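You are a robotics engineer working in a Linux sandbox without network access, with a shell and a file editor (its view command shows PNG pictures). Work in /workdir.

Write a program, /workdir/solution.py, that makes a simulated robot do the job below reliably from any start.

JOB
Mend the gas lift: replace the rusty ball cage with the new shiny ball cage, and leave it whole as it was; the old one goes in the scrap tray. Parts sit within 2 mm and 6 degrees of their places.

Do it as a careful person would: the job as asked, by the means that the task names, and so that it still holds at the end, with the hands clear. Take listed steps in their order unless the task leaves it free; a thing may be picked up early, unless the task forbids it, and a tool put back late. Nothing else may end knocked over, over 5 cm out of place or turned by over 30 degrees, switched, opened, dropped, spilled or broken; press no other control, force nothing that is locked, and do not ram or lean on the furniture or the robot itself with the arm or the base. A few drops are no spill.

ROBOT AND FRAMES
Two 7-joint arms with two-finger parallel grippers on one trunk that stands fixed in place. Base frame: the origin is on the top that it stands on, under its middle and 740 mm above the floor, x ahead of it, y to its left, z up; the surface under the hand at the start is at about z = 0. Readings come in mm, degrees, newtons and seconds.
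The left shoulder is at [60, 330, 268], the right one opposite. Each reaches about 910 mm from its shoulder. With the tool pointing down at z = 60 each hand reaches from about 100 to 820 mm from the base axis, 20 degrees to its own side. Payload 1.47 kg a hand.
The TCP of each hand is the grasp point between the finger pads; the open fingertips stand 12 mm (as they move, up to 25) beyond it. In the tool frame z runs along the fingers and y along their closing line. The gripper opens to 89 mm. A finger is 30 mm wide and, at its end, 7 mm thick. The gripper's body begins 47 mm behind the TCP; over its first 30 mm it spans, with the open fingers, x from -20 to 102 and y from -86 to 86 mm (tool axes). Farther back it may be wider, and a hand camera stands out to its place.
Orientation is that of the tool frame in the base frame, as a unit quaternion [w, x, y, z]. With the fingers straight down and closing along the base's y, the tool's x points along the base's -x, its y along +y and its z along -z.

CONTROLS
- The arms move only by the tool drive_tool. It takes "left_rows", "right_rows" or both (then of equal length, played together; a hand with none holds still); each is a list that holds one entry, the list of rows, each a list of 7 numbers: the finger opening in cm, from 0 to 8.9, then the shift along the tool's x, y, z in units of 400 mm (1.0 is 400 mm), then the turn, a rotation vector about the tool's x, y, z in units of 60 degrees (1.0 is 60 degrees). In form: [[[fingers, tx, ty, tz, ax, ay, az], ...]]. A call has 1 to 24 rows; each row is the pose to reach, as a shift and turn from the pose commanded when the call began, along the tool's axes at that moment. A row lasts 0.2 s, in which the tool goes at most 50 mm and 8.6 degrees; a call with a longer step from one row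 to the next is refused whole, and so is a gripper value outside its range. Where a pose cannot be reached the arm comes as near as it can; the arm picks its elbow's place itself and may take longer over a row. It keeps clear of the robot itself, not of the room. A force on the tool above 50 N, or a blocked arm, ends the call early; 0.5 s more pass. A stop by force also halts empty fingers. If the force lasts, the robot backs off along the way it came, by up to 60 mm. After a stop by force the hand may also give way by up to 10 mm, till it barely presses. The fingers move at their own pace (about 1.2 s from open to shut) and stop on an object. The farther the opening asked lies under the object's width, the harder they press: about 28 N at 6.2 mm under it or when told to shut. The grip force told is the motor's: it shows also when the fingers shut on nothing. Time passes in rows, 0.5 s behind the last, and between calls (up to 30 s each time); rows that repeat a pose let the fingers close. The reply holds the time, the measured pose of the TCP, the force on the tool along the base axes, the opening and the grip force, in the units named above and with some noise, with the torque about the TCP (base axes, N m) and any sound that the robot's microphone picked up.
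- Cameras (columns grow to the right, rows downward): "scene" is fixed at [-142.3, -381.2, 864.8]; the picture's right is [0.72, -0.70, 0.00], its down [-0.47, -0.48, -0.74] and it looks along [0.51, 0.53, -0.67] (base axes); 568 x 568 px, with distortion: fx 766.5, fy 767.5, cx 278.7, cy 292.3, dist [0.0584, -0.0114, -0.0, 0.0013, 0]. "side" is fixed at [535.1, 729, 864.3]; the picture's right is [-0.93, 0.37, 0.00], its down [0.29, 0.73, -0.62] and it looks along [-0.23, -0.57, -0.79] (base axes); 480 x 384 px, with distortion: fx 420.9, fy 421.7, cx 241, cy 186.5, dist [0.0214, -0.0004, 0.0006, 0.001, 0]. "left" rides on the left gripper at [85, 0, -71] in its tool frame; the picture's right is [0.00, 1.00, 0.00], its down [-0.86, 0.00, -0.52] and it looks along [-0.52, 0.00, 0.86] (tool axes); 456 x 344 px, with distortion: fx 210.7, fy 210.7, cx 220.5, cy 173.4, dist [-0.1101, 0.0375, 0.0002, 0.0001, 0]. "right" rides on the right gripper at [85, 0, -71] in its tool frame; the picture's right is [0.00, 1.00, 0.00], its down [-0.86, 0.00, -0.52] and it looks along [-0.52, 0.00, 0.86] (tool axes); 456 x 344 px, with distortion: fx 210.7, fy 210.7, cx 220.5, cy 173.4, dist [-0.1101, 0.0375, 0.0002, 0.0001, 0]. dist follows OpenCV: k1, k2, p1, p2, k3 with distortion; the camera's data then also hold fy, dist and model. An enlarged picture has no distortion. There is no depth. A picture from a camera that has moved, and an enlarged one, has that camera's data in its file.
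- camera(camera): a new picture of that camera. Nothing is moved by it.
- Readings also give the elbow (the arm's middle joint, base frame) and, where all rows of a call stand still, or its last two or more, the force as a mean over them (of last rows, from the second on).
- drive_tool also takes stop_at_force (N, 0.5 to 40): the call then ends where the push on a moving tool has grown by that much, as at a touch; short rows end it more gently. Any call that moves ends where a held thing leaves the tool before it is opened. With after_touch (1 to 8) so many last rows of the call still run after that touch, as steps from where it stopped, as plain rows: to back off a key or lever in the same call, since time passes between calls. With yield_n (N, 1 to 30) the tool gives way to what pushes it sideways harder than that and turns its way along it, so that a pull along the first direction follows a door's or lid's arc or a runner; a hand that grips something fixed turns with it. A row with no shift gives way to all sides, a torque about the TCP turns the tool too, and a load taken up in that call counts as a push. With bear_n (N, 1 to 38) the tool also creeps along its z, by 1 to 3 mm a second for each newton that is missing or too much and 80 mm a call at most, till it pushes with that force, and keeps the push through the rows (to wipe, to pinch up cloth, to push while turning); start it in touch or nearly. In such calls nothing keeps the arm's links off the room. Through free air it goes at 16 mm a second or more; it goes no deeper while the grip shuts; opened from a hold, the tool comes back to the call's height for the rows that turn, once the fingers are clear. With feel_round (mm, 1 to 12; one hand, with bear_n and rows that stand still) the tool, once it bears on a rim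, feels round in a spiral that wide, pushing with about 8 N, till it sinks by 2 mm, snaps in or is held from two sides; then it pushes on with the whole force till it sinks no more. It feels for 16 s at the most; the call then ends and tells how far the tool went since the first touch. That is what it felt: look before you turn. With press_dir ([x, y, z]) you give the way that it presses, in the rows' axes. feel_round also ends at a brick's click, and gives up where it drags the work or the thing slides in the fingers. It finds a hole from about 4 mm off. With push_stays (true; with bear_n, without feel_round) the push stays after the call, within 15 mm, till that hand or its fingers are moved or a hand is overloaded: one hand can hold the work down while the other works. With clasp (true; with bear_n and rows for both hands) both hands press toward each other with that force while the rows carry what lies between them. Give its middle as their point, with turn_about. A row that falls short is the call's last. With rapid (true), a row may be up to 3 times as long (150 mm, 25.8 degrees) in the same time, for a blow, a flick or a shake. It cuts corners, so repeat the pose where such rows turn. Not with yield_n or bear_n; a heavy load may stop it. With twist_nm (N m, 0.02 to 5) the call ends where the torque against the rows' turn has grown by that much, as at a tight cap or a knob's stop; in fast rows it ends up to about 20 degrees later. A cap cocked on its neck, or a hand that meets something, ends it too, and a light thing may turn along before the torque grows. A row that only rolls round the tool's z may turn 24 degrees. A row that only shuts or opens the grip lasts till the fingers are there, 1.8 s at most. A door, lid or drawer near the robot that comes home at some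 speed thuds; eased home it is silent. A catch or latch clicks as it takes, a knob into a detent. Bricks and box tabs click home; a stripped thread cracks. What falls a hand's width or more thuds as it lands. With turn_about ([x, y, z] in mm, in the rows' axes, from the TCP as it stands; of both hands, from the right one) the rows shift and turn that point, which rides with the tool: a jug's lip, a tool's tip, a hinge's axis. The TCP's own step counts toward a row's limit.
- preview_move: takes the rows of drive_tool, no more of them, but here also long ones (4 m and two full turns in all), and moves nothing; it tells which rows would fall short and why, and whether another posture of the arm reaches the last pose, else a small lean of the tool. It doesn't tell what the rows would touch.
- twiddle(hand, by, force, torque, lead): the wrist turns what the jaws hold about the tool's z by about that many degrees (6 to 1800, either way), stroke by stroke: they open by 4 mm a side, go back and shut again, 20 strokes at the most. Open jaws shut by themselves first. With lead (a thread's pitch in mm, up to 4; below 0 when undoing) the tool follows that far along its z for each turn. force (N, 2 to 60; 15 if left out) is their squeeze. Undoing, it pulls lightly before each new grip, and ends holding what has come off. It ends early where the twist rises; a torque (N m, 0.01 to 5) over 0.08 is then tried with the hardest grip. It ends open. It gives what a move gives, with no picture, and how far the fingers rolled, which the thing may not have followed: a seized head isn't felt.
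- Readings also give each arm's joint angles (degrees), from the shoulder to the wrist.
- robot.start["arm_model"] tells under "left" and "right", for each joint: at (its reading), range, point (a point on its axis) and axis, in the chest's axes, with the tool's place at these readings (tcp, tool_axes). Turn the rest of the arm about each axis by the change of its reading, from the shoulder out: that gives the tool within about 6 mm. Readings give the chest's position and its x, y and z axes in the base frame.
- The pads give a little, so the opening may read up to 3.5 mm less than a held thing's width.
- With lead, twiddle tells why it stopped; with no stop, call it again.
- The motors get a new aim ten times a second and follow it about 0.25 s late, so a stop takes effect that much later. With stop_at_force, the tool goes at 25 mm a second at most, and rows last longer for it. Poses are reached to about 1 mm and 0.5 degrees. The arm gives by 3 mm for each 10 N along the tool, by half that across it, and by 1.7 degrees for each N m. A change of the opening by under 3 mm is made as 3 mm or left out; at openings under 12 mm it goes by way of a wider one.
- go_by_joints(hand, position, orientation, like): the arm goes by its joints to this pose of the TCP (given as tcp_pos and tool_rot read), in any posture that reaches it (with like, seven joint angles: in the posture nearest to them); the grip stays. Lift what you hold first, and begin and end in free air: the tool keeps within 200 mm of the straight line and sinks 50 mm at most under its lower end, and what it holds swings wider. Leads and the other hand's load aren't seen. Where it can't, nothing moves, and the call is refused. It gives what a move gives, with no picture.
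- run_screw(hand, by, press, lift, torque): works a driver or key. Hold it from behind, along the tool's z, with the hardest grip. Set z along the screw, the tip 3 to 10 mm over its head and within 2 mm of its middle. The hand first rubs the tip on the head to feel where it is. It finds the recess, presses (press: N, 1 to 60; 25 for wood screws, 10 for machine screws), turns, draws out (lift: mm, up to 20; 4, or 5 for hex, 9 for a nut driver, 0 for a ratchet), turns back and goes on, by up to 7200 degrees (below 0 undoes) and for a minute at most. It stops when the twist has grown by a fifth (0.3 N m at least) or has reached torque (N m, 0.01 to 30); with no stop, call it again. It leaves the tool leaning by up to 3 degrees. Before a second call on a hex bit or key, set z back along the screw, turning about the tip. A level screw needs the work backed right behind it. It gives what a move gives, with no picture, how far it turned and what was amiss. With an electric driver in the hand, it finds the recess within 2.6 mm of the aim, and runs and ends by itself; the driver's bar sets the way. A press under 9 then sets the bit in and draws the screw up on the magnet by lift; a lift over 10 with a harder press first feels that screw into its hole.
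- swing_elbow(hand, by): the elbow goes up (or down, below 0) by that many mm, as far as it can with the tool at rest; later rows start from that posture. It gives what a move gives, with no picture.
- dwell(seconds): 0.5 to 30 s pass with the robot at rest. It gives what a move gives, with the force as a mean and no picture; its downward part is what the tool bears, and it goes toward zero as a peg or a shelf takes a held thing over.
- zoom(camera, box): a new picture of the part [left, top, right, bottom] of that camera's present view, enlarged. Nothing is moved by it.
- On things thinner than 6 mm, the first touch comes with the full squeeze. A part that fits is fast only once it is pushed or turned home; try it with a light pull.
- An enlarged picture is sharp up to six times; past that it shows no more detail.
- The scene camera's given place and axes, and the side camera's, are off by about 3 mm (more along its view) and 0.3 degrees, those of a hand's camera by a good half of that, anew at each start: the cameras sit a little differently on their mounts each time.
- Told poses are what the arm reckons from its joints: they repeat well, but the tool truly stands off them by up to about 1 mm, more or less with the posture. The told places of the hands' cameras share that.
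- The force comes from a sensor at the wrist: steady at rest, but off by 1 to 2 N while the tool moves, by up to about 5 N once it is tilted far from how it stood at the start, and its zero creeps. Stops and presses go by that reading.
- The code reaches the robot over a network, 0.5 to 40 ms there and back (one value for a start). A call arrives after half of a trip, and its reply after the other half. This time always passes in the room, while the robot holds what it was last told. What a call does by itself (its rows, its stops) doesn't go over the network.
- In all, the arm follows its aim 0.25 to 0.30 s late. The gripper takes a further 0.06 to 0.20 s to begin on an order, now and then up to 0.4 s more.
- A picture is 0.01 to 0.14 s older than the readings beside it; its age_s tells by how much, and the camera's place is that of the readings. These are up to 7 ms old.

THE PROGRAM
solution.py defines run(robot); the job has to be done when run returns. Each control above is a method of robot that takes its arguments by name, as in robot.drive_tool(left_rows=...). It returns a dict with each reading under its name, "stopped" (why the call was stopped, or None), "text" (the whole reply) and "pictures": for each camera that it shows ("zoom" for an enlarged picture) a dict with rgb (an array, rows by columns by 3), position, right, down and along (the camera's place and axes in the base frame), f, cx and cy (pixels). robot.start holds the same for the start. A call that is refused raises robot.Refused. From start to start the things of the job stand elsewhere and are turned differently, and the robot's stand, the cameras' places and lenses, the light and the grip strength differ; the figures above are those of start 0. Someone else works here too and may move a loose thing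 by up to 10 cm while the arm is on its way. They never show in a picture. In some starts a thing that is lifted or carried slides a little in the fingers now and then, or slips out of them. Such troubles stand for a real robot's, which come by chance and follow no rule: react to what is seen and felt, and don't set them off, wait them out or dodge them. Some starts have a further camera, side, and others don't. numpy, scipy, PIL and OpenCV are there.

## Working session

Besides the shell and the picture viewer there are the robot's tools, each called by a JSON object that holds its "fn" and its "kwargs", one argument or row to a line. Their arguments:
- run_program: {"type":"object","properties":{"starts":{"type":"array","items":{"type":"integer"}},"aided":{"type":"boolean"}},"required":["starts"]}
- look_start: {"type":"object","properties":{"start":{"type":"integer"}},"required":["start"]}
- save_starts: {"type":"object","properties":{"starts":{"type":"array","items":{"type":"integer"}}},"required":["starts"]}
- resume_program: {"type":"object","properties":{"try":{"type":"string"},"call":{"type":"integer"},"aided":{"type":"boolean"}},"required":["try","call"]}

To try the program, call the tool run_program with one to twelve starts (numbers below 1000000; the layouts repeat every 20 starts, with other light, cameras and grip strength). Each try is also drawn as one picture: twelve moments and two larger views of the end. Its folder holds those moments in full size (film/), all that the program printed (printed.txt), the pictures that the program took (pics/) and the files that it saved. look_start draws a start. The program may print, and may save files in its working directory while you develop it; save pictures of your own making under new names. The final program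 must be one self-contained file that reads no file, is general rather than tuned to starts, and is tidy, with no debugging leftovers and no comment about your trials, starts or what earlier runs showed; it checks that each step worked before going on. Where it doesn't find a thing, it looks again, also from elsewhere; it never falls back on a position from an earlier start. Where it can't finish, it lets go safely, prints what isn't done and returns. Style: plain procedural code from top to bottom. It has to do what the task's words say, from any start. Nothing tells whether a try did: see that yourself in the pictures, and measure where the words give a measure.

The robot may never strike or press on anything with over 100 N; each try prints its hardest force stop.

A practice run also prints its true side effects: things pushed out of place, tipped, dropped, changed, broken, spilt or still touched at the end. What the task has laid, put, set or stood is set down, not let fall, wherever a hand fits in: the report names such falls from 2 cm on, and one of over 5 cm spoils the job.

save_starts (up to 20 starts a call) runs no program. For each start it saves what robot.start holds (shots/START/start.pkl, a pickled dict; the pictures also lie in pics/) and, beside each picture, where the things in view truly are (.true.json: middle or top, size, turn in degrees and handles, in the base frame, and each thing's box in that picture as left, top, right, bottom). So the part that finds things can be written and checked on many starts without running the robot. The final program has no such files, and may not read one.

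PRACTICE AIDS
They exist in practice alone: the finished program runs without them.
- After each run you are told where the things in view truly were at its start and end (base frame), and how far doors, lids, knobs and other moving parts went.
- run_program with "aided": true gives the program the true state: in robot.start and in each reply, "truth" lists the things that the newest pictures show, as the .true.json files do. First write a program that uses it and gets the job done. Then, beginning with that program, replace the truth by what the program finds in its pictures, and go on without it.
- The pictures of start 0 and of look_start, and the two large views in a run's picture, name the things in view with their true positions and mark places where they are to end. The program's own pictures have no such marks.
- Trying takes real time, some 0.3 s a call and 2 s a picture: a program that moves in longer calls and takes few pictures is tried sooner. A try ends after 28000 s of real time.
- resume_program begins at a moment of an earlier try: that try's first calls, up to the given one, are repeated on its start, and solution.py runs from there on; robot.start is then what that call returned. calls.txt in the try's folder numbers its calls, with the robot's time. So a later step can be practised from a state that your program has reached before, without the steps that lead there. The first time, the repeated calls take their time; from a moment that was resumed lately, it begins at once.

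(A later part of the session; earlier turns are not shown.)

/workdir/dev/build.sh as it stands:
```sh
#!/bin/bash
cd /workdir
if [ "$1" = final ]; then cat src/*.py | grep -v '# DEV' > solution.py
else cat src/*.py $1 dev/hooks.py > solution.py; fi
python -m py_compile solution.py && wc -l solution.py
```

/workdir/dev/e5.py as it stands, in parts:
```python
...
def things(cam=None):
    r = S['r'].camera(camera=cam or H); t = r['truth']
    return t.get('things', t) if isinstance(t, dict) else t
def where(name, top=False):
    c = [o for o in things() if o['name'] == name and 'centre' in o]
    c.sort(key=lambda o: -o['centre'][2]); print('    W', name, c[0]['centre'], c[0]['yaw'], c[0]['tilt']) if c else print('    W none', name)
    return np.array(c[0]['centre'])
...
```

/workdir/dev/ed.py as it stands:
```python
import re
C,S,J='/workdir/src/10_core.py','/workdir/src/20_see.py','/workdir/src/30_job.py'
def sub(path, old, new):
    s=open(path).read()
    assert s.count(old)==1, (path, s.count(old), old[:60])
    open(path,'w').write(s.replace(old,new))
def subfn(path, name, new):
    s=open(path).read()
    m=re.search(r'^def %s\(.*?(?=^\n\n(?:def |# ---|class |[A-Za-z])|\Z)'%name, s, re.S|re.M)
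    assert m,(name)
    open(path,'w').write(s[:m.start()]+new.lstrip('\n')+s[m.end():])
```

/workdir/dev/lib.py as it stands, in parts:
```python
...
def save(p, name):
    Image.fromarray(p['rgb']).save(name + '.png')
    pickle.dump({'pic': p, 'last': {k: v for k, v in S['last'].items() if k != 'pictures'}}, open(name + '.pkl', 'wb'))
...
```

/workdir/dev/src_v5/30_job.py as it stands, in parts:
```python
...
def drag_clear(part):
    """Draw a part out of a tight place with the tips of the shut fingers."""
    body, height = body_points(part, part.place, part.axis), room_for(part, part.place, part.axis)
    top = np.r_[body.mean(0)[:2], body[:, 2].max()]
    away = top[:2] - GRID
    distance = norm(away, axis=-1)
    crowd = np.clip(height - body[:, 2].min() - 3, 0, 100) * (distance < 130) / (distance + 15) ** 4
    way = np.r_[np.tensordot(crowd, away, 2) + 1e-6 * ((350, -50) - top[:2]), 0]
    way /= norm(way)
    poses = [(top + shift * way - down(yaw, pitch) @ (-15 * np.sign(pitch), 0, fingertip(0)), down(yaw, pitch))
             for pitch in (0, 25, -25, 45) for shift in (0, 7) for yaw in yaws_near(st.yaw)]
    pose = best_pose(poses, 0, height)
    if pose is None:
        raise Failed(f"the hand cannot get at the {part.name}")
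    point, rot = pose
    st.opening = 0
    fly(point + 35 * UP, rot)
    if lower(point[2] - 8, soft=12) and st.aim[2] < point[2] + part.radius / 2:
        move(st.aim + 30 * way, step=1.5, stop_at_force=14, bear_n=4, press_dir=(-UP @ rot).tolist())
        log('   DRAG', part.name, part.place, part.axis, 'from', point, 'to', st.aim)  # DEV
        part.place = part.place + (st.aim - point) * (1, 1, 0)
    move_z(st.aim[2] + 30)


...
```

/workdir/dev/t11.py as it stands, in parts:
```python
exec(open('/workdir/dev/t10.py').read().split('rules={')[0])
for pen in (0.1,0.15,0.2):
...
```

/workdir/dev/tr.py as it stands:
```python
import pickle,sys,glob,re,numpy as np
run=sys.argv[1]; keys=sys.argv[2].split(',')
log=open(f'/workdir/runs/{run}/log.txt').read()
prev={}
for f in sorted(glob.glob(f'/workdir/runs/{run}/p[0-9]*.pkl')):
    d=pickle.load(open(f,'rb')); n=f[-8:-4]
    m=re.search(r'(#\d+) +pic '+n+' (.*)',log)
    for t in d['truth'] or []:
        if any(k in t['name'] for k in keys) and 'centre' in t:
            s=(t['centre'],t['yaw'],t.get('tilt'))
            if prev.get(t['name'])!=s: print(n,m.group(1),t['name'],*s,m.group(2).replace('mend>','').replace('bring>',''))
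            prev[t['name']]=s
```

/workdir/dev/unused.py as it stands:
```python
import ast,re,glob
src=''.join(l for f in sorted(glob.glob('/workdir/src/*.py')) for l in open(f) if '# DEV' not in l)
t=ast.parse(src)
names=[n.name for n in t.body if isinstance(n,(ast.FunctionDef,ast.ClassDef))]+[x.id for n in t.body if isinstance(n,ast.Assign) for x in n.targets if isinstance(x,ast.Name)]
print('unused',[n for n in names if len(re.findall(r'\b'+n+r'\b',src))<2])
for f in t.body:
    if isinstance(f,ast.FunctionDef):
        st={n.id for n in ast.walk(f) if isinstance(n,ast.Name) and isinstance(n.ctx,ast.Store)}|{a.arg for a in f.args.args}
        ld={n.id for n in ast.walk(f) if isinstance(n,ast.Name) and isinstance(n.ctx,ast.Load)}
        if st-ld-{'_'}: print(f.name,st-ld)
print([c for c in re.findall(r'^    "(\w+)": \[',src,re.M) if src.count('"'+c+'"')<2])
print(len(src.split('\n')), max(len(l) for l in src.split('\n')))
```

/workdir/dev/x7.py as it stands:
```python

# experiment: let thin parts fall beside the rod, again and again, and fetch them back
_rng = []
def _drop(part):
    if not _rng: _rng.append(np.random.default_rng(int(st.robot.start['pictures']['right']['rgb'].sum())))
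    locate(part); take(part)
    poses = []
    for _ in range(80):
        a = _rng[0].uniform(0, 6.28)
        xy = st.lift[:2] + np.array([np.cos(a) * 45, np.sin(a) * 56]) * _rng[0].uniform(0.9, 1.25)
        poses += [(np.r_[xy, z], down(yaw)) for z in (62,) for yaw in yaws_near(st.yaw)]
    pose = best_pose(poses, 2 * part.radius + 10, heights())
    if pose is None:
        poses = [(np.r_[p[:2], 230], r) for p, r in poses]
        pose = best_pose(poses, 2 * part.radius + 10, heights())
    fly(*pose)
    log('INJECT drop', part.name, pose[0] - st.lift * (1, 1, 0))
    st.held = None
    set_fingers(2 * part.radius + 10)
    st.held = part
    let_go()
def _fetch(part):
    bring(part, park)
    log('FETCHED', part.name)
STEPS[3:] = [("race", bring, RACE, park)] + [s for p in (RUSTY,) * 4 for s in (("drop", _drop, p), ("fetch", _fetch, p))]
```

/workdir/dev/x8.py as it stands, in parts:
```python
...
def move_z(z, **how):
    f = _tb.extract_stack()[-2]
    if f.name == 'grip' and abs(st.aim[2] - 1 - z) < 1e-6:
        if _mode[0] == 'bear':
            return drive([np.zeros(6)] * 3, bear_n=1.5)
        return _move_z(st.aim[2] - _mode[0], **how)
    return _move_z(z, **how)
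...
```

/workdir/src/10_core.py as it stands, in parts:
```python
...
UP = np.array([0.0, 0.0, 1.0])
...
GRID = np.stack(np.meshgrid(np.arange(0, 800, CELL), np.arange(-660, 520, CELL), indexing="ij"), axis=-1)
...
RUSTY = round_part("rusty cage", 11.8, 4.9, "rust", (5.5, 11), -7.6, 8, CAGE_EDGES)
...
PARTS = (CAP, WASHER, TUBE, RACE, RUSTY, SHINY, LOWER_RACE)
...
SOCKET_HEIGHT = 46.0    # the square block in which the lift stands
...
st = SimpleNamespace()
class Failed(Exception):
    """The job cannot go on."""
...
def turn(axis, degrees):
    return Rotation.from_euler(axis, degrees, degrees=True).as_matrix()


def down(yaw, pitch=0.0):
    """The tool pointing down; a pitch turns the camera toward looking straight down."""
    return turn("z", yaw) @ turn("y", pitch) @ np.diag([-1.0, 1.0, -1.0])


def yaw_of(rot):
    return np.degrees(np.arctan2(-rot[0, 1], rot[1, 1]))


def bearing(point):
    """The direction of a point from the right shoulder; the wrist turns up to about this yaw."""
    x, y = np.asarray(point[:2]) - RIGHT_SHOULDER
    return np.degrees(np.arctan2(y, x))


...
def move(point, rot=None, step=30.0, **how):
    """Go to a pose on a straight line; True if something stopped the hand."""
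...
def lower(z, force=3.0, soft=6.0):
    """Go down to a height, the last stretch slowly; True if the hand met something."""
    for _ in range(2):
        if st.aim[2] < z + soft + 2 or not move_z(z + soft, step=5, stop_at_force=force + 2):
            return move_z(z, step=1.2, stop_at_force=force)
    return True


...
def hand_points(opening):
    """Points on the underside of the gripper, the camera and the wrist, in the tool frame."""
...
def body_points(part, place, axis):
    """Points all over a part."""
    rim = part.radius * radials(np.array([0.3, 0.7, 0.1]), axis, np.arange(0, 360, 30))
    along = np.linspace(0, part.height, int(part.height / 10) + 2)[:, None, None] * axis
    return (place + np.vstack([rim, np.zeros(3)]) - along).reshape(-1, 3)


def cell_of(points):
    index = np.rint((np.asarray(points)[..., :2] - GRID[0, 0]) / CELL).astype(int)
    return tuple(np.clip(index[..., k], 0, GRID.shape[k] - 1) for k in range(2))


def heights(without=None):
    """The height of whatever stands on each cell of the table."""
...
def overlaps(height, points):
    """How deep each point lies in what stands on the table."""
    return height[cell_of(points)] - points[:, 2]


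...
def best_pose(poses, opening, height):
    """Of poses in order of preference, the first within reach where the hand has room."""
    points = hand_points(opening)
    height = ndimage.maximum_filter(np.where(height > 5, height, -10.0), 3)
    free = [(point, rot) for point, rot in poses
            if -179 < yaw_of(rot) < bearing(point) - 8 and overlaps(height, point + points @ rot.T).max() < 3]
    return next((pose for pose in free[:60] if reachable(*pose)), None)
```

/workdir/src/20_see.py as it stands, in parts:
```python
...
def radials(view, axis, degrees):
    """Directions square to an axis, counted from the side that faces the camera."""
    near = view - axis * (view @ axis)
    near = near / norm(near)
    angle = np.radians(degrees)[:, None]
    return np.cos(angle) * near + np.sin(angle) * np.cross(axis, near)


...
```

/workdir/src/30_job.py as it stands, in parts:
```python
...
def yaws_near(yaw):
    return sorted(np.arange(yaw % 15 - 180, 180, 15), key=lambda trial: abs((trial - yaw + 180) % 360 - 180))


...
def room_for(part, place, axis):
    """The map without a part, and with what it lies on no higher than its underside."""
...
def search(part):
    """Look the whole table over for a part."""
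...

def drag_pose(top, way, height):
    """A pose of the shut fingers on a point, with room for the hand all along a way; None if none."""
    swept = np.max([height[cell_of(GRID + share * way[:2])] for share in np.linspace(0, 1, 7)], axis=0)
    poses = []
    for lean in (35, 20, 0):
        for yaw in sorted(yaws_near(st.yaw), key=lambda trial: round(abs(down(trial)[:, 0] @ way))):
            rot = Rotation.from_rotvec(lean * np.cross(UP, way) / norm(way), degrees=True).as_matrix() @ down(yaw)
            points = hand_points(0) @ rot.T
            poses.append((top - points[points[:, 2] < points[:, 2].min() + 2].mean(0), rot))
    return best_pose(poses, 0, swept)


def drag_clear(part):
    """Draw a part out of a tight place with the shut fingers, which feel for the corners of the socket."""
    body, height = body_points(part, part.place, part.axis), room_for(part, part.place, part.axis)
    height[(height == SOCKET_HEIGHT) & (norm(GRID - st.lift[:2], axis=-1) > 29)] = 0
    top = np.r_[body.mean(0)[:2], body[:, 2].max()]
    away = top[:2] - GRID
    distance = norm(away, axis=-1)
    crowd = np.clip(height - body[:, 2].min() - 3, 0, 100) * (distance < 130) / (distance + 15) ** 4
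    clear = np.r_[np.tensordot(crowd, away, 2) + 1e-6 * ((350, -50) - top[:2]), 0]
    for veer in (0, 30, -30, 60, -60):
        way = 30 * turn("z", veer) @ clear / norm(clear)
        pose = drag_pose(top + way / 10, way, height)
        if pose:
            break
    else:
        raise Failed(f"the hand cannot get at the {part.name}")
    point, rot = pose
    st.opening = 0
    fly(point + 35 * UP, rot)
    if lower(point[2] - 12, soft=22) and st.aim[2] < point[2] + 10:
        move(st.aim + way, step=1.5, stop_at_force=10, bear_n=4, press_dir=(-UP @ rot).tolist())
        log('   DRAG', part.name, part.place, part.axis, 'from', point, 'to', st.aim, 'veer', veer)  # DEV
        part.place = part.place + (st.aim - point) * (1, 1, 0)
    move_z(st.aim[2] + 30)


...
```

{"fn": "run_program", "kwargs": {
  "starts": [183,187,191,190],
  "aided": true
}}

```text
start 183: the program ran to its end; ended at 630 s after 576 calls; force stops 0; side effects: none; picture: runs/048_start183/film.png
truly, at the start (base frame, mm): shiny ball cage middle [305.0, -130.0, 25.0], turned -90.0 degrees; lift tube middle [375.0, 0.0, 107.0], turned -90.0 degrees; end washer middle [375.0, 0.0, 171.0], turned -90.0 degrees; retaining cap middle [375.0, 0.0, 183.0], turned -90.0 degrees; scrap tray top [345.0, -252.0, 4.0], turned -85.0 degrees; scrap tray middle [345.0, -252.0, 13.0], turned -85.0 degrees; leaflet middle [627.0, 5.0, 133.0], turned -75.0 degrees
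truly, at the end (base frame, mm): shiny ball cage middle [305.0, -130.0, 25.0], turned -90.0 degrees; lift tube middle [321.0, 110.0, 63.0], turned -92.0 degrees; end washer middle [202.0, 213.0, 2.0], turned 163.0 degrees; retaining cap middle [462.0, 50.0, 9.0], turned -90.0 degrees; rusty ball cage middle [272.0, -30.0, 3.0], turned 177.0 degrees; scrap tray top [345.0, -255.0, 4.0], turned -85.0 degrees; scrap tray middle [345.0, -255.0, 13.0], turned -85.0 degrees; leaflet middle [627.0, 5.0, 133.0], turned -75.0 degrees
Once more: the rusty cage lay in a tight place.
Once more: the rusty cage lay in a tight place.
Once more: the rusty cage lay in a tight place.
Once more: the rusty cage lay in a tight place.
Once more: the rusty cage lay in a tight place.
Once more: the rusty cage lay in a tight place.
Once more: the rusty cage lay in a tight place.
Once more: the rusty cage slipped out of the fingers.
Once more: the rusty cage slipped out of the fingers.
Done.

start 187: the program ran to its end; ended at 574 s after 530 calls; force stops 0; side effects: gl cage old on the floor; gl cage old was dropped, not set down; picture: runs/048_start187/film.png
truly, at the start (base frame, mm): shiny ball cage middle [305.0, -80.0, 25.0], turned -90.0 degrees; lift tube middle [375.0, 50.0, 107.0], turned -90.0 degrees; end washer middle [375.0, 50.0, 171.0], turned -90.0 degrees; retaining cap middle [375.0, 50.0, 183.0], turned -90.0 degrees; scrap tray top [426.0, -129.0, 4.0], turned -122.0 degrees; leaflet middle [665.0, 134.0, 133.0], turned -91.0 degrees
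truly, at the end (base frame, mm): rubber buffer middle [375.0, 50.0, 145.0], turned -88.0 degrees; bearing race middle [375.0, 50.0, 156.0], turned -89.0 degrees; shiny ball cage middle [305.0, -80.0, 25.0], turned -90.0 degrees; bearing race middle [447.0, -20.0, 19.0], turned -89.0 degrees; lift tube middle [318.0, 161.0, 63.0], turned -90.0 degrees; end washer middle [318.0, 161.0, 127.0], turned -91.0 degrees; retaining cap middle [448.0, -19.0, 9.0], turned -89.0 degrees; scrap tray top [427.0, -130.0, 4.0], turned -121.0 degrees
Once more: the rusty cage lay in a tight place.
Once more: the rusty cage lay in a tight place.
Once more: the rusty cage lay in a tight place.
Once more: the rusty cage lay in a tight place.
Once more: the rusty cage lay in a tight place.
Once more: the rusty cage lay in a tight place.
Once more: the rusty cage lay in a tight place.
Stopped: the rusty cage was not found within reach. Not done: fetch, drop, fetch.

start 191: the program ran to its end; ended at 239 s after 225 calls; force stops 0; side effects: gl cage old was dropped, not set down; picture: runs/048_start191/film.png
truly, at the start (base frame, mm): shiny ball cage middle [255.0, -30.0, 25.0], turned -90.0 degrees; lift tube middle [325.0, 100.0, 107.0], turned -90.0 degrees; end washer middle [325.0, 100.0, 171.0], turned -90.0 degrees; retaining cap middle [325.0, 100.0, 183.0], turned -90.0 degrees; scrap tray top [300.0, -143.0, 4.0], turned -94.0 degrees; leaflet middle [610.0, 30.0, 133.0], turned -93.0 degrees; scrap tray middle [300.0, -143.0, 13.0], turned -94.0 degrees
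truly, at the end (base frame, mm): shiny ball cage middle [255.0, -30.0, 25.0], turned -90.0 degrees; bearing race middle [396.0, 30.0, 19.0], turned -90.0 degrees; lift tube middle [266.0, 210.0, 63.0], turned -89.0 degrees; end washer middle [266.0, 210.0, 127.0], turned -90.0 degrees; retaining cap middle [397.0, 30.0, 9.0], turned -90.0 degrees; rusty ball cage middle [511.0, 70.0, 10.0], turned -100.0 degrees; scrap tray top [300.0, -143.0, 4.0], turned -94.0 degrees; leaflet middle [610.0, 30.0, 133.0], turned -93.0 degrees; scrap tray middle [300.0, -143.0, 13.0], turned -94.0 degrees; sticky notes middle [615.0, -350.0, 5.0], turned -98.0 degrees
Stopped: the hand cannot get at the rusty cage. Not done: fetch, drop, fetch, drop, fetch.

start 190: the program ran to its end; ended at 533 s after 814 calls; force stops 0; side effects: gl cage old was dropped, not set down; picture: runs/048_start190/film.png
truly, at the start (base frame, mm): shiny ball cage middle [205.0, 70.0, 25.0], turned -90.0 degrees; lift tube middle [275.0, 200.0, 107.0], turned -90.0 degrees; end washer middle [275.0, 200.0, 171.0], turned -90.0 degrees; retaining cap middle [275.0, 200.0, 183.0], turned -90.0 degrees; scrap tray top [175.0, -66.0, 4.0], turned -118.0 degrees; leaflet middle [535.0, 210.0, 133.0], turned -81.0 degrees
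truly, at the end (base frame, mm): rubber buffer middle [275.0, 200.0, 145.0], turned -90.0 degrees; bearing race middle [275.0, 200.0, 156.0], turned -90.0 degrees; shiny ball cage middle [205.0, 70.0, 25.0], turned -90.0 degrees; bearing race middle [292.0, 100.0, 19.0], turned -90.0 degrees; lift tube middle [412.0, 30.0, 63.0], turned -90.0 degrees; end washer middle [412.0, 30.0, 127.0], turned -90.0 degrees; retaining cap middle [293.0, 101.0, 9.0], turned -90.0 degrees; rusty ball cage middle [113.0, 218.0, 3.0], turned 102.0 degrees; scrap tray top [175.0, -66.0, 4.0], turned -118.0 degrees; scrap tray middle [175.0, -66.0, 13.0], turned -118.0 degrees; leaflet middle [535.0, 210.0, 133.0], turned -81.0 degrees
Once more: the rusty cage lay in a tight place.
Once more: the hand was held up on its way.
Once more: the hand was held up on its way.
Once more: the rusty cage lay in a tight place.
Once more: the rusty cage lay in a tight place.
Once more: the rusty cage lay in a tight place.
Once more: the rusty cage lay in a tight place.
Once more: the rusty cage lay in a tight place.
Stopped: the rusty cage was not found within reach. Not done: fetch.
```

```bash
cd /workdir; for s in 183 187 191 190; do echo == $s; grep -E "DRAG|INJECT|AGAIN|FAILED|FETCHED" runs/048_start$s/log.txt | cut -c1-150; done
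```

```text
== 183
INJECT drop rusty cage [  7.18 -53.55 230.  ]
   DRAG rusty cage [380.42 -48.51  11.88] [0. 0. 1.] from [383.04 -58.71  36.52] to [388.  -88.5  27.6] veer 0
AGAIN the rusty cage lay in a tight place
   DRAG rusty cage [383.65 -66.45   9.56] [-0.01 -0.48  0.88] from [386.38 -75.46  39.81] to [ 395.8 -103.2   23.3] veer 0
AGAIN the rusty cage lay in a tight place
   DRAG rusty cage [383.99 -71.98   4.18] [0. 0. 1.] from [386.75 -82.14  28.83] to [ 397.1 -111.    29. ] veer 0
AGAIN the rusty cage lay in a tight place
FETCHED rusty cage
INJECT drop rusty cage [ -7.18 -62.24 230.  ]
FETCHED rusty cage
INJECT drop rusty cage [-40.11  36.47 230.  ]
   DRAG rusty cage [333.96  36.19  12.56] [0. 0. 1.] from [331.08  42.44  41.83] to [301.9  47.2  39.3] veer 0
AGAIN the rusty cage lay in a tight place
   DRAG rusty cage [334.26  36.2   12.62] [0. 0. 1.] from [324.19  33.15  37.27] to [295.5  23.4  23.4] veer 30
AGAIN the rusty cage lay in a tight place
   DRAG rusty cage [319.57  34.78   9.2 ] [-0.41 -0.    0.91] from [310.28  32.75  38.73] to [282.4  28.   23.1] veer 0
AGAIN the rusty cage lay in a tight place
   DRAG rusty cage [318.92  34.12   5.66] [-0.36  0.2   0.91] from [309.38  32.4   35.18] to [280.2  29.1  22.7] veer 0
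AGAIN the rusty cage lay in a tight place
FETCHED rusty cage
AGAIN the rusty cage slipped out of the fingers
AGAIN the rusty cage slipped out of the fingers
INJECT drop rusty cage [ -1.5  -64.04 230.  ]
FETCHED rusty cage
== 187
INJECT drop rusty cage [ -4.05 -50.77 230.  ]
   DRAG rusty cage [372.43  -1.25  12.21] [0. 0. 1.] from [371.71 -11.74  36.86] to [368.6 -42.   25.1] veer 0
AGAIN the rusty cage lay in a tight place
   DRAG rusty cage [371.61 -19.75   3.58] [0. 0. 1.] from [363.33 -24.    32.25] to [361.7 -52.3  26.9] veer 0
AGAIN the rusty cage lay in a tight place
   DRAG rusty cage [372.44 -20.06   6.06] [0. 0. 1.] from [364.39 -24.34  34.79] to [363.2 -55.   26.9] veer 0
AGAIN the rusty cage lay in a tight place
   DRAG rusty cage [371.09 -20.8    8.41] [ 0.   -0.4   0.92] from [363.54 -27.54  39.36] to [361.  -56.8  25.2] veer 0
AGAIN the rusty cage lay in a tight place
   DRAG rusty cage [371.18 -21.34   8.71] [ 0.02 -0.38  0.92] from [363.57 -28.12  39.46] to [361.4 -58.4  25. ] veer 0
AGAIN the rusty cage lay in a tight place
   DRAG rusty cage [372.37 -21.39   6.16] [0. 0. 1.] from [364.16 -25.65  34.85] to [362.5 -54.8  26.9] veer 0
AGAIN the rusty cage lay in a tight place
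   DRAG rusty cage [372.   -22.61   4.01] [0. 0. 1.] from [363.46 -26.82  32.62] to [361.7 -57.5  30.5] veer 0
AGAIN the rusty cage lay in a tight place
FETCHED rusty cage
INJECT drop rusty cage [ 45.76  -9.75 230.  ]
FETCHED rusty cage
INJECT drop rusty cage [-11.86 -64.6  230.  ]
FAILED the rusty cage was not found within reach
== 191
INJECT drop rusty cage [ 44.35 -28.84 230.  ]
FETCHED rusty cage
INJECT drop rusty cage [ 47.83 -29.94 230.  ]
FAILED the hand cannot get at the rusty cage
== 190
INJECT drop rusty cage [ -6.72  56.86 230.  ]
   DRAG rusty cage [265.05 258.93  12.37] [0. 0. 1.] from [262.57 255.57  40.48] to [255.2 284.6  31.9] veer 0
AGAIN the rusty cage lay in a tight place
AGAIN the hand was held up on its way
AGAIN the hand was held up on its way
   DRAG rusty cage [261.8  275.67   4.71] [0. 0. 1.] from [258.32 277.37  30.47] to [253.2 280.5  30.4] veer 0
AGAIN the rusty cage lay in a tight place
   DRAG rusty cage [256.22 277.61   4.56] [0. 0. 1.] from [257.11 284.13  31.36] to [253.2 285.6  31.9] veer 0
AGAIN the rusty cage lay in a tight place
   DRAG rusty cage [257.89 278.46   4.39] [0. 0. 1.] from [255.28 281.36  30.15] to [238.9 296.5  30.5] veer -30
AGAIN the rusty cage lay in a tight place
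FETCHED rusty cage
INJECT drop rusty cage [ 36.09 -28.45 230.  ]
FETCHED rusty cage
INJECT drop rusty cage [-34.31 -37.19 230.  ]
   DRAG rusty cage [230.03 159.94  12.89] [0. 0. 1.] from [222.22 152.91  37.54] to [198.9 133.8  23.6] veer 0
AGAIN the rusty cage lay in a tight place
   DRAG rusty cage [215.63 155.76   4.91] [0. 0. 1.] from [214.76 144.5   32.95] to [189.3 132.7  30.4] veer 0
AGAIN the rusty cage lay in a tight place
FETCHED rusty cage
INJECT drop rusty cage [-48.47  17.35 230.  ]
FAILED the rusty cage was not found within reach
```

```bash
cd /workdir; python dev/tr.py 048_start183 washer,tube | tail -8; python dev/tr.py 048_start183 washer | tail -3 | head -2 | awk '{print $2}'; grep -E "thud|heard" runs/048_start183/log.txt | cut -c1-240
```

```text
p015 #71 lift tube [375.0, -1.0, 277.0] -90.0 0 attempt>take>check_hold
p015 #71 end washer [375.0, 0.0, 341.0] -90.0 0 attempt>take>check_hold
p016 #77 lift tube [322.0, 110.0, 92.0] -90.0 0 attempt>park>set_down>check_hold
p016 #77 end washer [322.0, 110.0, 156.0] -90.0 0 attempt>park>set_down>check_hold
p017 #85 lift tube [322.0, 110.0, 63.0] -90.0 0 attempt>lies_at>inspect>hover
p017 #85 end washer [322.0, 110.0, 127.0] -90.0 0 attempt>lies_at>inspect>hover
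p055 #319 lift tube [321.0, 110.0, 63.0] -92.0 0 attempt>locate>inspect>hover
p055 #319 end washer [202.0, 213.0, 2.0] 163.0 0 attempt>locate>inspect>hover
#77
#85
#43 [43.8] attempt>bring>take>move_z>drive r p=[373.6, -1.7, 224.1] ypr=[-7.5 -0.1  0.1] F=[0.2, 0.0, -0.3] g=19.5/28.3 J=[  31   -3   15  121    1   62 -127] >> heard: pop
#130 [132.8] attempt>set_fingers>drive r p=[379.8, -54.3, 229.8] ypr=[-7.5 -0.2  0.1] F=[-0.1, -0.2, -0.2] g=33.3/0.1 J=[  20  -10   20  126    4   62 -135] >> heard: thud
#233 [251.8] attempt>set_fingers>drive r p=[366.1, -62.1, 230.4] ypr=[-7.6  0.   0.1] F=[0.1, 0.0, -0.3] g=33.3/0.0 J=[ 111  -28  -62  128  -26   68 -110] >> heard: thud
#295 [314.4] attempt>set_fingers>drive r p=[333.4, 36.0, 229.7] ypr=[-7.5 -0.1  0. ] F=[0.0, -0.2, -0.5] g=33.3/0.1 J=[147 -34 -80 117 -36  73 -92] >> heard: thud
#311 [336.1] attempt>bring>take>grip>drag_clear>drive r p=[301.9, 47.2, 39.3] ypr=[ 43.2 -22.8 -27.4] F=[-0.3, 0.0, -0.6] g=0.0/20.1 J=[ 176  -71  -95  134 -102  100  -89] >> heard: thud
#473 [530.5] attempt>fly>drive r p=[328.7, -8.2, 243.2] ypr=[-7.8 -0.1  0. ] F=[-0.1, 0.4, -0.3] g=0.0/16.7 J=[153 -73 -64 119 -62 104 -73] STOP stopped in row 6 (right hand): the held thing left the tool; the commanded pose is now the >> h
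#530 [583.8] attempt>set_fingers>drive r p=[371.5, -64.0, 230.0] ypr=[-7.7 -0.1  0. ] F=[-0.2, 0.0, -0.7] g=33.3/0.1 J=[142 -77 -63 122 -64 105 -81] >> heard: thud
```

```bash
cd /workdir; sed -n '/#306 /,/#312 /p' runs/048_start183/log.txt | cut -c1-220; python - <<'E'
import numpy as np
from scipy.spatial.transform import Rotation as R
rot=R.from_euler('ZYX',[43.2,-22.8,-27.4],degrees=True).as_matrix()@np.diag([-1.,1,-1])
for tcp in ([331,42.4,76],[331,42.4,41],[302,47,39]):
  a=np.radians(np.arange(0,360,45))
  w=np.c_[322+17*np.cos(a),110+17*np.sin(a),np.full(8,127)]
  print(tcp,((w-tcp)@rot).round().tolist())
E
```

```text
#306 [322.8] attempt>bring>take>grip>drag_clear>fly>drive r p=[334.2, 35.9, 219.6] ypr=[-37.4   0.    0.1] F=[-0.1, -0.2, -0.6] g=0.0/20.3 J=[145 -27 -82 119 -29  68 -67]
#307 [325.7] attempt>bring>take>grip>drag_clear>fly>drive r p=[331.3, 42.1, 220.0] ypr=[ 43.3 -22.9 -27.6] F=[-0.4, -0.1, -0.7] g=0.0/20.3 J=[ 150  -24  -73  128  -63   73 -112]
#308 [327.5] attempt>bring>take>grip>drag_clear>fly>drive r p=[331.3, 41.8, 76.4] ypr=[ 43.2 -22.9 -27.6] F=[0.1, -0.8, -1.0] g=0.0/20.4 J=[ 176  -39 -103  133  -84   72  -94]
#309 [329.4] attempt>bring>take>grip>drag_clear>lower>move_z>drive r p=[331.7, 42.1, 51.6] ypr=[ 43.1 -22.9 -27.5] F=[-0.4, -0.5, -0.6] g=0.0/20.6 J=[ 176  -51 -102  132  -93   81  -91]
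#310 [331.2] attempt>bring>take>grip>drag_clear>lower>move_z>drive r p=[331.2, 42.9, 47.8] ypr=[ 43.2 -23.  -27.3] F=[-0.7, -1.2, 0.2] g=0.0/20.6 J=[ 175  -53 -102  132  -95   82  -91] STOP stopped in row 6 (right hand):
#311 [336.1] attempt>bring>take>grip>drag_clear>drive r p=[301.9, 47.2, 39.3] ypr=[ 43.2 -22.8 -27.4] F=[-0.3, 0.0, -0.6] g=0.0/20.1 J=[ 176  -71  -95  134 -102  100  -89] >> heard: thud
   DRAG rusty cage [333.96  36.19  12.56] [0. 0. 1.] from [331.08  42.44  41.83] to [301.9  47.2  39.3] veer 0
#312 [337.2] attempt>bring>take>grip>drag_clear>move_z>drive r p=[302.0, 47.4, 69.3] ypr=[ 43.2 -22.8 -27.4] F=[-0.5, -0.1, -0.8] g=0.0/20.8 J=[ 175  -83  -87  134 -107  113  -93]
[331, 42.4, 76] [[-68.0, 27.0, -44.0], [-72.0, 38.0, -48.0], [-67.0, 48.0, -55.0], [-56.0, 50.0, -62.0], [-45.0, 43.0, -63.0], [-41.0, 31.0, -59.0], [-46.0, 22.0, -52.0], [-57.0, 20.0, -46.0]]
[331, 42.4, 41] [[-81.0, 12.0, -73.0], [-86.0, 23.0, -77.0], [-81.0, 33.0, -84.0], [-69.0, 35.0, -90.0], [-59.0, 28.0, -92.0], [-54.0, 16.0, -88.0], [-59.0, 7.0, -81.0], [-70.0, 5.0, -74.0]]
[302, 47, 39] [[-99.0, -7.0, -57.0], [-103.0, 5.0, -61.0], [-98.0, 15.0, -69.0], [-87.0, 17.0, -75.0], [-76.0, 10.0, -77.0], [-72.0, -2.0, -73.0], [-77.0, -12.0, -65.0], [-88.0, -13.0, -59.0]]
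```

```bash
cd /workdir; python - <<'E'
import sys; sys.path.insert(0,'/workdir/dev')
from ed import *
subfn(J,'drag_pose','''def drag_pose(top, way, height):
    """The shut fingers on a point, leaning no more than the hand needs for room along a way; or None."""
    height = height + 20 * (height > SOCKET_HEIGHT)
    yaws = sorted(yaws_near(st.yaw), key=lambda yaw: round(abs(down(yaw)[:, 0] @ way)))
    for lean in (0, 20, 35):
        if lean == 35:  # leaning so far, the fingers pass the corners of the socket
            height[(height == SOCKET_HEIGHT) & (norm(GRID - st.lift[:2], axis=-1) > 29)] = 0
        swept = np.max([height[cell_of(GRID + share * way[:2])] for share in np.linspace(0, 1, 7)], axis=0)
        tilt, poses = Rotation.from_rotvec(lean * np.cross(UP, way) / norm(way), degrees=True).as_matrix(), []
        for shift in (-0.1, 0.1):
            for rot in (tilt @ down(yaw) for yaw in yaws):
                points = hand_points(0) @ rot.T
                tip = points[points[:, 2] < points[:, 2].min() + 2].mean(0)
                poses.append((top + shift * way - tip, rot))
        pose = best_pose(poses, 0, swept)
        if pose:
            return pose
    return None
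''')
sub(J,'''    """Draw a part out of a tight place with the shut fingers, which feel for the corners of the socket."""
    body, height = body_points(part, part.place, part.axis), room_for(part, part.place, part.axis)
    height[(height == SOCKET_HEIGHT) & (norm(GRID - st.lift[:2], axis=-1) > 29)] = 0
''','''    """Draw a part out of a tight place with the tips of the shut fingers."""
    body, height = body_points(part, part.place, part.axis), room_for(part, part.place, part.axis)
''')
sub(J,"drag_pose(top + way / 10, way, height)","drag_pose(top, way, height)")
E
dev/build.sh dev/x7.py; python dev/unused.py; sed -n '/INJECT drop rusty cage \[ 47.83/,$p' runs/048_start191/log.txt | grep -E "FIT|pic" | tail -5 | cut -c1-170; ls runs/048_start191/f0*.png | tail -2
```

```text
1323 solution.py
unused []
[]
1228 115
   FIT p045 rusty cage guess=[509.85  70.26  18.15] got=[511.8   69.89  12.6 ] axis=[0. 0. 1.] sharp=0.70 col=1.00
   FIT p045 rusty cage guess=[510.91  70.26  21.36] got=[512.77  69.86  11.94] axis=[-0.6   0.14  0.78] sharp=0.96 col=1.00
#223   pic p046 attempt>bring>locate>search>inspect>hover
   FIT p046 rusty cage guess=[514.25  69.51   5.86] got=[508.32  69.59  18.56] axis=[0. 0. 1.] sharp=0.72 col=1.00
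   FIT p046 rusty cage guess=[515.31  69.51   9.06] got=[512.72  69.78  11.82] axis=[-0.61 -0.05  0.79] sharp=0.94 col=1.00
runs/048_start191/f045.png
runs/048_start191/f046.png
```

{"fn": "run_program", "kwargs": {
  "starts": [183,187,185,198],
  "aided": true
}}

```text
start 183: the program ran to its end; ended at 549 s after 496 calls; force stops 0; side effects: gl cage old was dropped, not set down; picture: runs/049_start183/film.png
truly, at the start (base frame, mm): shiny ball cage middle [305.0, -130.0, 25.0], turned -90.0 degrees; lift tube middle [375.0, 0.0, 107.0], turned -90.0 degrees; end washer middle [375.0, 0.0, 171.0], turned -90.0 degrees; retaining cap middle [375.0, 0.0, 183.0], turned -90.0 degrees; scrap tray top [345.0, -252.0, 4.0], turned -85.0 degrees; scrap tray middle [345.0, -252.0, 13.0], turned -85.0 degrees; leaflet middle [627.0, 5.0, 133.0], turned -75.0 degrees
truly, at the end (base frame, mm): rubber buffer middle [375.0, 0.0, 145.0], turned -87.0 degrees; bearing race middle [375.0, 0.0, 156.0], turned -88.0 degrees; shiny ball cage middle [305.0, -130.0, 25.0], turned -90.0 degrees; bearing race middle [462.0, 49.0, 19.0], turned -78.0 degrees; lift tube middle [331.0, 110.0, 63.0], turned -87.0 degrees; end washer middle [331.0, 110.0, 127.0], turned -87.0 degrees; retaining cap middle [462.0, 49.0, 9.0], turned -90.0 degrees; rusty ball cage middle [272.0, -30.0, 3.0], turned 90.0 degrees; scrap tray top [345.0, -253.0, 4.0], turned -85.0 degrees; scrap tray middle [345.0, -253.0, 13.0], turned -85.0 degrees; leaflet middle [627.0, 5.0, 133.0], turned -75.0 degrees
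Once more: the rusty cage lay in a tight place.
Once more: the rusty cage lay in a tight place.
Once more: the rusty cage lay in a tight place.
Once more: the rusty cage lay in a tight place.
Once more: the rusty cage lay in a tight place.
Once more: the rusty cage lay in a tight place.
Done.

start 187: the program ran to its end; ended at 310 s after 298 calls; force stops 0; side effects: gl cage old was dropped, not set down; picture: runs/049_start187/film.png
truly, at the start (base frame, mm): shiny ball cage middle [305.0, -80.0, 25.0], turned -90.0 degrees; lift tube middle [375.0, 50.0, 107.0], turned -90.0 degrees; end washer middle [375.0, 50.0, 171.0], turned -90.0 degrees; retaining cap middle [375.0, 50.0, 183.0], turned -90.0 degrees; scrap tray top [426.0, -129.0, 4.0], turned -122.0 degrees; leaflet middle [665.0, 134.0, 133.0], turned -91.0 degrees
truly, at the end (base frame, mm): rubber buffer middle [375.0, 50.0, 145.0], turned -90.0 degrees; bearing race middle [375.0, 49.0, 156.0], turned -88.0 degrees; shiny ball cage middle [305.0, -80.0, 25.0], turned -90.0 degrees; bearing race middle [457.0, 101.0, 19.0], turned -90.0 degrees; lift tube middle [328.0, 161.0, 63.0], turned -90.0 degrees; end washer middle [328.0, 161.0, 127.0], turned -90.0 degrees; retaining cap middle [458.0, 101.0, 9.0], turned -90.0 degrees; rusty ball cage middle [350.0, -88.0, 3.0], turned 93.0 degrees; scrap tray top [425.0, -130.0, 4.0], turned -121.0 degrees; scrap tray middle [425.0, -130.0, 13.0], turned -121.0 degrees; leaflet middle [665.0, 134.0, 133.0], turned -91.0 degrees
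Once more: the rusty cage did not come free.
Stopped: the hand cannot get at the rusty cage. Not done: fetch, drop, fetch.

start 185: the program ran to its end; ended at 148 s after 145 calls; force stops 0; side effects: gl cage old was dropped, not set down; picture: runs/049_start185/film.png
truly, at the start (base frame, mm): shiny ball cage middle [305.0, -130.0, 25.0], turned -90.0 degrees; lift tube middle [375.0, 0.0, 107.0], turned -90.0 degrees; end washer middle [375.0, 0.0, 171.0], turned -90.0 degrees; retaining cap middle [375.0, 0.0, 183.0], turned -90.0 degrees; scrap tray top [481.0, -171.0, 4.0], turned -94.0 degrees; leaflet middle [556.0, 127.0, 133.0], turned -93.0 degrees
truly, at the end (base frame, mm): rubber buffer middle [375.0, 0.0, 145.0], turned -90.0 degrees; bearing race middle [375.0, 0.0, 156.0], turned -90.0 degrees; shiny ball cage middle [305.0, -130.0, 25.0], turned -90.0 degrees; bearing race middle [339.0, 100.0, 19.0], turned -90.0 degrees; lift tube middle [228.0, -30.0, 63.0], turned -90.0 degrees; end washer middle [228.0, -30.0, 127.0], turned -89.0 degrees; retaining cap middle [338.0, 99.0, 9.0], turned -90.0 degrees; rusty ball cage middle [440.0, 33.0, 3.0], turned -104.0 degrees; scrap tray top [481.0, -171.0, 4.0], turned -94.0 degrees; leaflet middle [556.0, 127.0, 133.0], turned -93.0 degrees; scrap tray middle [481.0, -171.0, 13.0], turned -94.0 degrees
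Stopped: the hand cannot get at the rusty cage. Not done: fetch, drop, fetch, drop, fetch, drop, fetch.

start 198: the program ran to its end; ended at 162 s after 154 calls; force stops 0; side effects: gl cage old was dropped, not set down; picture: runs/049_start198/film.png
truly, at the start (base frame, mm): shiny ball cage middle [255.0, -80.0, 25.0], turned -90.0 degrees; lift tube middle [325.0, 50.0, 107.0], turned -90.0 degrees; end washer middle [325.0, 50.0, 171.0], turned -90.0 degrees; retaining cap middle [325.0, 50.0, 183.0], turned -90.0 degrees; scrap tray top [426.0, -216.0, 4.0], turned -117.0 degrees; leaflet middle [481.0, 162.0, 133.0], turned -89.0 degrees
truly, at the end (base frame, mm): rubber buffer middle [325.0, 50.0, 145.0], turned -89.0 degrees; bearing race middle [325.0, 50.0, 156.0], turned -87.0 degrees; shiny ball cage middle [255.0, -80.0, 25.0], turned -90.0 degrees; bearing race middle [279.0, 140.0, 19.0], turned -90.0 degrees; lift tube middle [170.0, 50.0, 63.0], turned -89.0 degrees; end washer middle [170.0, 50.0, 127.0], turned -89.0 degrees; retaining cap middle [280.0, 139.0, 9.0], turned -89.0 degrees; rusty ball cage middle [386.0, -22.0, 11.0], turned -75.0 degrees; scrap tray top [426.0, -216.0, 4.0], turned -117.0 degrees; leaflet middle [481.0, 162.0, 133.0], turned -89.0 degrees; scrap tray middle [426.0, -216.0, 13.0], turned -117.0 degrees
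Stopped: the hand cannot get at the rusty cage. Not done: fetch, drop, fetch, drop, fetch, drop, fetch.
```

```bash
cd /workdir; for s in 183 187 185 198; do echo == $s; grep -E "DRAG|INJECT|AGAIN|FAILED|FETCHED" runs/049_start$s/log.txt | grep -v "tight place" | cut -c1-150; done
```

```text
== 183
INJECT drop rusty cage [  7.18 -53.55 230.  ]
FETCHED rusty cage
INJECT drop rusty cage [ -7.18 -62.24 230.  ]
FETCHED rusty cage
INJECT drop rusty cage [-40.11  36.47 230.  ]
   DRAG rusty cage [332.39  35.8   12.47] [0. 0. 1.] from [333.58  37.38  41.24] to [303.2  33.3  28.7] veer 30
   DRAG rusty cage [321.67  34.48   9.54] [-0.47 -0.01  0.88] from [313.87  25.24  42.5 ] to [286.9  32.8  25.1] veer 0
   DRAG rusty cage [319.37  36.23   9.14] [-0.41 -0.    0.91] from [316.52  46.55  42.06] to [286.2  50.7  26. ] veer 0
   DRAG rusty cage [317.15  37.32   8.02] [-0.35 -0.    0.94] from [319.88  45.88  40.56] to [317.4  46.6  36.8] veer 0
   DRAG rusty cage [317.59  37.38   8.52] [-0.37 -0.    0.93] from [320.37  46.02  41.24] to [292.2  50.8  32.4] veer 0
   DRAG rusty cage [301.45  40.81   4.42] [0. 0. 1.] from [303.02  31.82  31.62] to [273.4  27.4  33. ] veer 0
FETCHED rusty cage
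INJECT drop rusty cage [-45.16  -6.84 230.  ]
FETCHED rusty cage
== 187
AGAIN the rusty cage did not come free
INJECT drop rusty cage [ -4.05 -50.77 230.  ]
FETCHED rusty cage
INJECT drop rusty cage [ 45.76  -9.75 230.  ]
FETCHED rusty cage
INJECT drop rusty cage [-11.86 -64.6  230.  ]
FAILED the hand cannot get at the rusty cage
== 185
INJECT drop rusty cage [ 47.61  37.22 230.  ]
FAILED the hand cannot get at the rusty cage
== 198
INJECT drop rusty cage [ 24.03 -40.61 230.  ]
FAILED the hand cannot get at the rusty cage
```

```bash
cd /workdir; cat > /tmp/t.py <<'E'
import numpy as np,re,sys
src=''.join(open(f'/workdir/src/{n}').read() for n in('10_core.py','20_see.py','30_job.py'))
exec(src)
def log(*a):pass
def reachable(p,r):return True
from PIL import Image
class Stop(Exception):pass
def fly(p,r): print('   pose',p.round(),Rotation.from_matrix(r@np.diag([-1,1,-1])).as_euler('ZYX',degrees=True).round(),'veer',sys._getframe(1).f_locals['veer'],sys._getframe(1).f_locals['way'].round()); raise Stop
ims=[]
for run,lift,tray,ty in(('049_start187',(375,50),(426,-129),-32),('049_start185',(375,0),(481,-171),-4),('049_start198',(325,50),(426,-216),-27),('048_start191',(325,100),(300,-143),-4),('044_start187',(375,50),(426,-129),-32),('044_start191',(325,100),(300,-143),-4)):
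    m=np.array(Image.open(f'runs/{run}/map.png')).astype(float)
    f=((m+.5)/255)**2*270*(m>0)
    for v in(13,14,34,38,46): f[abs(f-v)<.5]=v
    d=norm(GRID-lift,axis=-1);f[(d>=20)&(d<42)]=46
    st.fixed=f;st.lift=np.r_[lift,169.8];st.yaw=-7.5;st.tray=SimpleNamespace(middle=np.array(tray,float),yaw=ty)
    for p in PARTS:p.place=None;p.axis=UP
    l=[x for x in open(f'runs/{run}/log.txt') if 'FIT' in x][-1]
    g=lambda k:np.array(re.search(k+r'=\[(.*?)\]',l).group(1).split(),float)
    RUSTY.place,RUSTY.axis=g('got'),g('axis');print(run,RUSTY.place,RUSTY.axis)
    try: drag_clear(RUSTY)
    except Stop: pass
    except Failed: print('   FAILED')
    i,j=cell_of(RUSTY.place);h=np.sqrt(np.minimum(heights(),270)/270)*255
    ims.append(cv2.resize(h[i-50:i+50,j-50:j+50].astype(np.uint8),None,fx=2.5,fy=2.5,interpolation=0))
Image.fromarray(np.hstack(ims)).save('pics/a.png')
E
python /tmp/t.py
```

```text
049_start187 [351.51 -88.34   4.41] [0. 0. 1.]
   FAILED
049_start185 [442.12  31.66   4.67] [0. 0. 1.]
   FAILED
049_start198 [383.53 -21.85  13.22] [-0.66  0.02  0.75]
   FAILED
048_start191 [512.72  69.78  11.82] [-0.61 -0.05  0.79]
   FAILED
044_start187 [372.47  -2.74  12.89] [0. 0. 1.]
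   pose [373.  -7.  73.] [-7.  2. 35.] veer 0 [ -2. -30.   0.]
044_start191 [312.27 150.19  12.19] [0. 0. 1.]
   pose [312. 155.  72.] [ 21.   3. -35.] veer 0 [-9. 29.  0.]
```

View /workdir/pics/a.png

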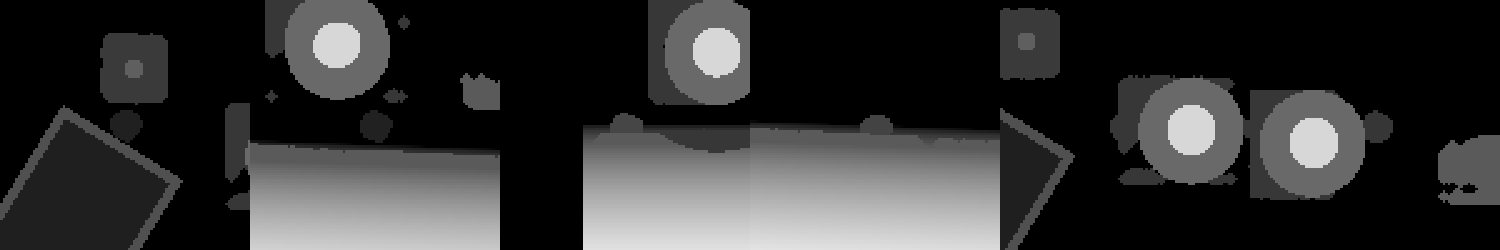

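```bash
cd /workdir; python - <<'E'
import sys; sys.path.insert(0,'/workdir/dev')
from ed import *
subfn(J,'drag_pose','''def plan_drag(top, clear, height):
    """A pose of the shut fingers on a point and a way from there, near a clear direction; None if none.

    The hand must have room all along the way; the fingertips go by touch and may brush low things.
    """
    height = ndimage.maximum_filter(height + 20 * (height > SOCKET_HEIGHT), 3)
    leans = [np.zeros(3)] + [lean * about for lean in (20, 35) for about in radials(clear, UP, np.arange(8) * 45)]
    points, options = hand_points(0), []
    allowed = np.where(points[:, 2] > 0, 34, 0)
    for veer in (0, 30, -30, 60, -60, 90, -90):
        way = 30 * turn("z", veer) @ clear / norm(clear)
        swept = np.max([height[cell_of(GRID + share * way[:2])] for share in np.linspace(0, 1, 7)], axis=0)
        for lean in leans:
            for yaw in yaws_near(st.yaw):
                rot = Rotation.from_rotvec(lean, degrees=True).as_matrix() @ down(yaw)
                hand = points @ rot.T
                point = top - hand[hand[:, 2] < hand[:, 2].min() + 2].mean(0)
                depth = overlaps(swept, point + hand)
                if (depth < allowed).all() and -179 < yaw_of(rot) < bearing(point) - 8:
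                    options.append((np.maximum(depth, 0).sum() + abs(veer) / 2 + norm(lean), point, rot, way))
    options.sort(key=lambda option: option[0])
    return next((option[1:] for option in options[:60] if reachable(*option[1:3])), None)
''')
subfn(J,'drag_clear','''def drag_clear(part):
    """Draw a part out of a tight place with the tips of the shut fingers."""
    body, height = body_points(part, part.place, part.axis), room_for(part, part.place, part.axis)
    top = np.r_[body.mean(0)[:2], body[:, 2].max()]
    away = top[:2] - GRID
    distance = norm(away, axis=-1)
    crowd = np.clip(height - body[:, 2].min() - 3, 0, 100) * (distance < 130) / (distance + 15) ** 4
    plan = plan_drag(top, np.r_[np.tensordot(crowd, away, 2) + 1e-6 * ((350, -50) - top[:2]), 0], height)
    if plan is None:
        raise Failed(f"the hand cannot get at the {part.name}")
    point, rot, way = plan
    st.opening = 0
    fly(point + 35 * UP, rot)
    if lower(point[2] - 12, soft=22) and st.aim[2] < point[2] + 10:
        move(st.aim + way, step=1.5, stop_at_force=10, bear_n=4, press_dir=(-UP @ rot).tolist())
        log('   DRAG', part.name, part.place, part.axis, 'from', point, 'to', st.aim, 'z', rot[:, 2])  # DEV
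        part.place = part.place + (st.aim - point) * (1, 1, 0)
    move_z(st.aim[2] + 30)
''')
E
sed -i "s/,'veer',sys._getframe(1).f_locals\['veer'\]//" /tmp/t.py; time python /tmp/t.py; python dev/unused.py
```

```text
049_start187 [351.51 -88.34   4.41] [0. 0. 1.]
   pose [347. -83.  67.] [-66.  17.  10.] [-4. 30.  0.]
049_start185 [442.12  31.66   4.67] [0. 0. 1.]
   pose [450.  40.  67.] [ 11. -13. -33.] [-8. 29.  0.]
049_start198 [383.53 -21.85  13.22] [-0.66  0.02  0.75]
   pose [375. -24.  82.] [-35.   7.  34.] [-28. -10.   0.]
048_start191 [512.72  69.78  11.82] [-0.61 -0.05  0.79]
   FAILED
044_start187 [372.47  -2.74  12.89] [0. 0. 1.]
   pose [377. -12.  76.] [-27. -15.  32.] [ -2. -30.   0.]
044_start191 [312.27 150.19  12.19] [0. 0. 1.]
   pose [306. 159.  75.] [-93.  14.  33.] [-9. 29.  0.]
unused []
[]
1227 115
real	0m2.438s
user	0m3.116s
sys	0m0.140s
```

```bash
cd /workdir; cat >> /tmp/t.py <<'E'
    if run=='048_start191':
        H=room_for(RUSTY,RUSTY.place,RUSTY.axis);print(H[i-10:i+16,j].round(), GRID[i-10,j])
        rot=Rotation.from_rotvec([0,-35,0],degrees=True).as_matrix()@down(-97.5)
        P=hand_points(0);hand=P@rot.T;b=body_points(RUSTY,RUSTY.place,RUSTY.axis);top=np.r_[b.mean(0)[:2],b[:,2].max()]
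        pt=top-hand[hand[:,2]<hand[:,2].min()+2].mean(0);o=overlaps(ndimage.maximum_filter(H+20*(H>46),3),pt+hand)
        print(top,[(P[k].tolist(),(pt+hand[k]).round().tolist(),round(o[k])) for k in np.argsort(-o)[:14:2]])
E
python /tmp/t.py | sed -n '/048_start191/,/044_start187/p'
```

```text
  File "/tmp/t.py", line 26
    if run=='048_start191':
IndentationError: unexpected indent
```

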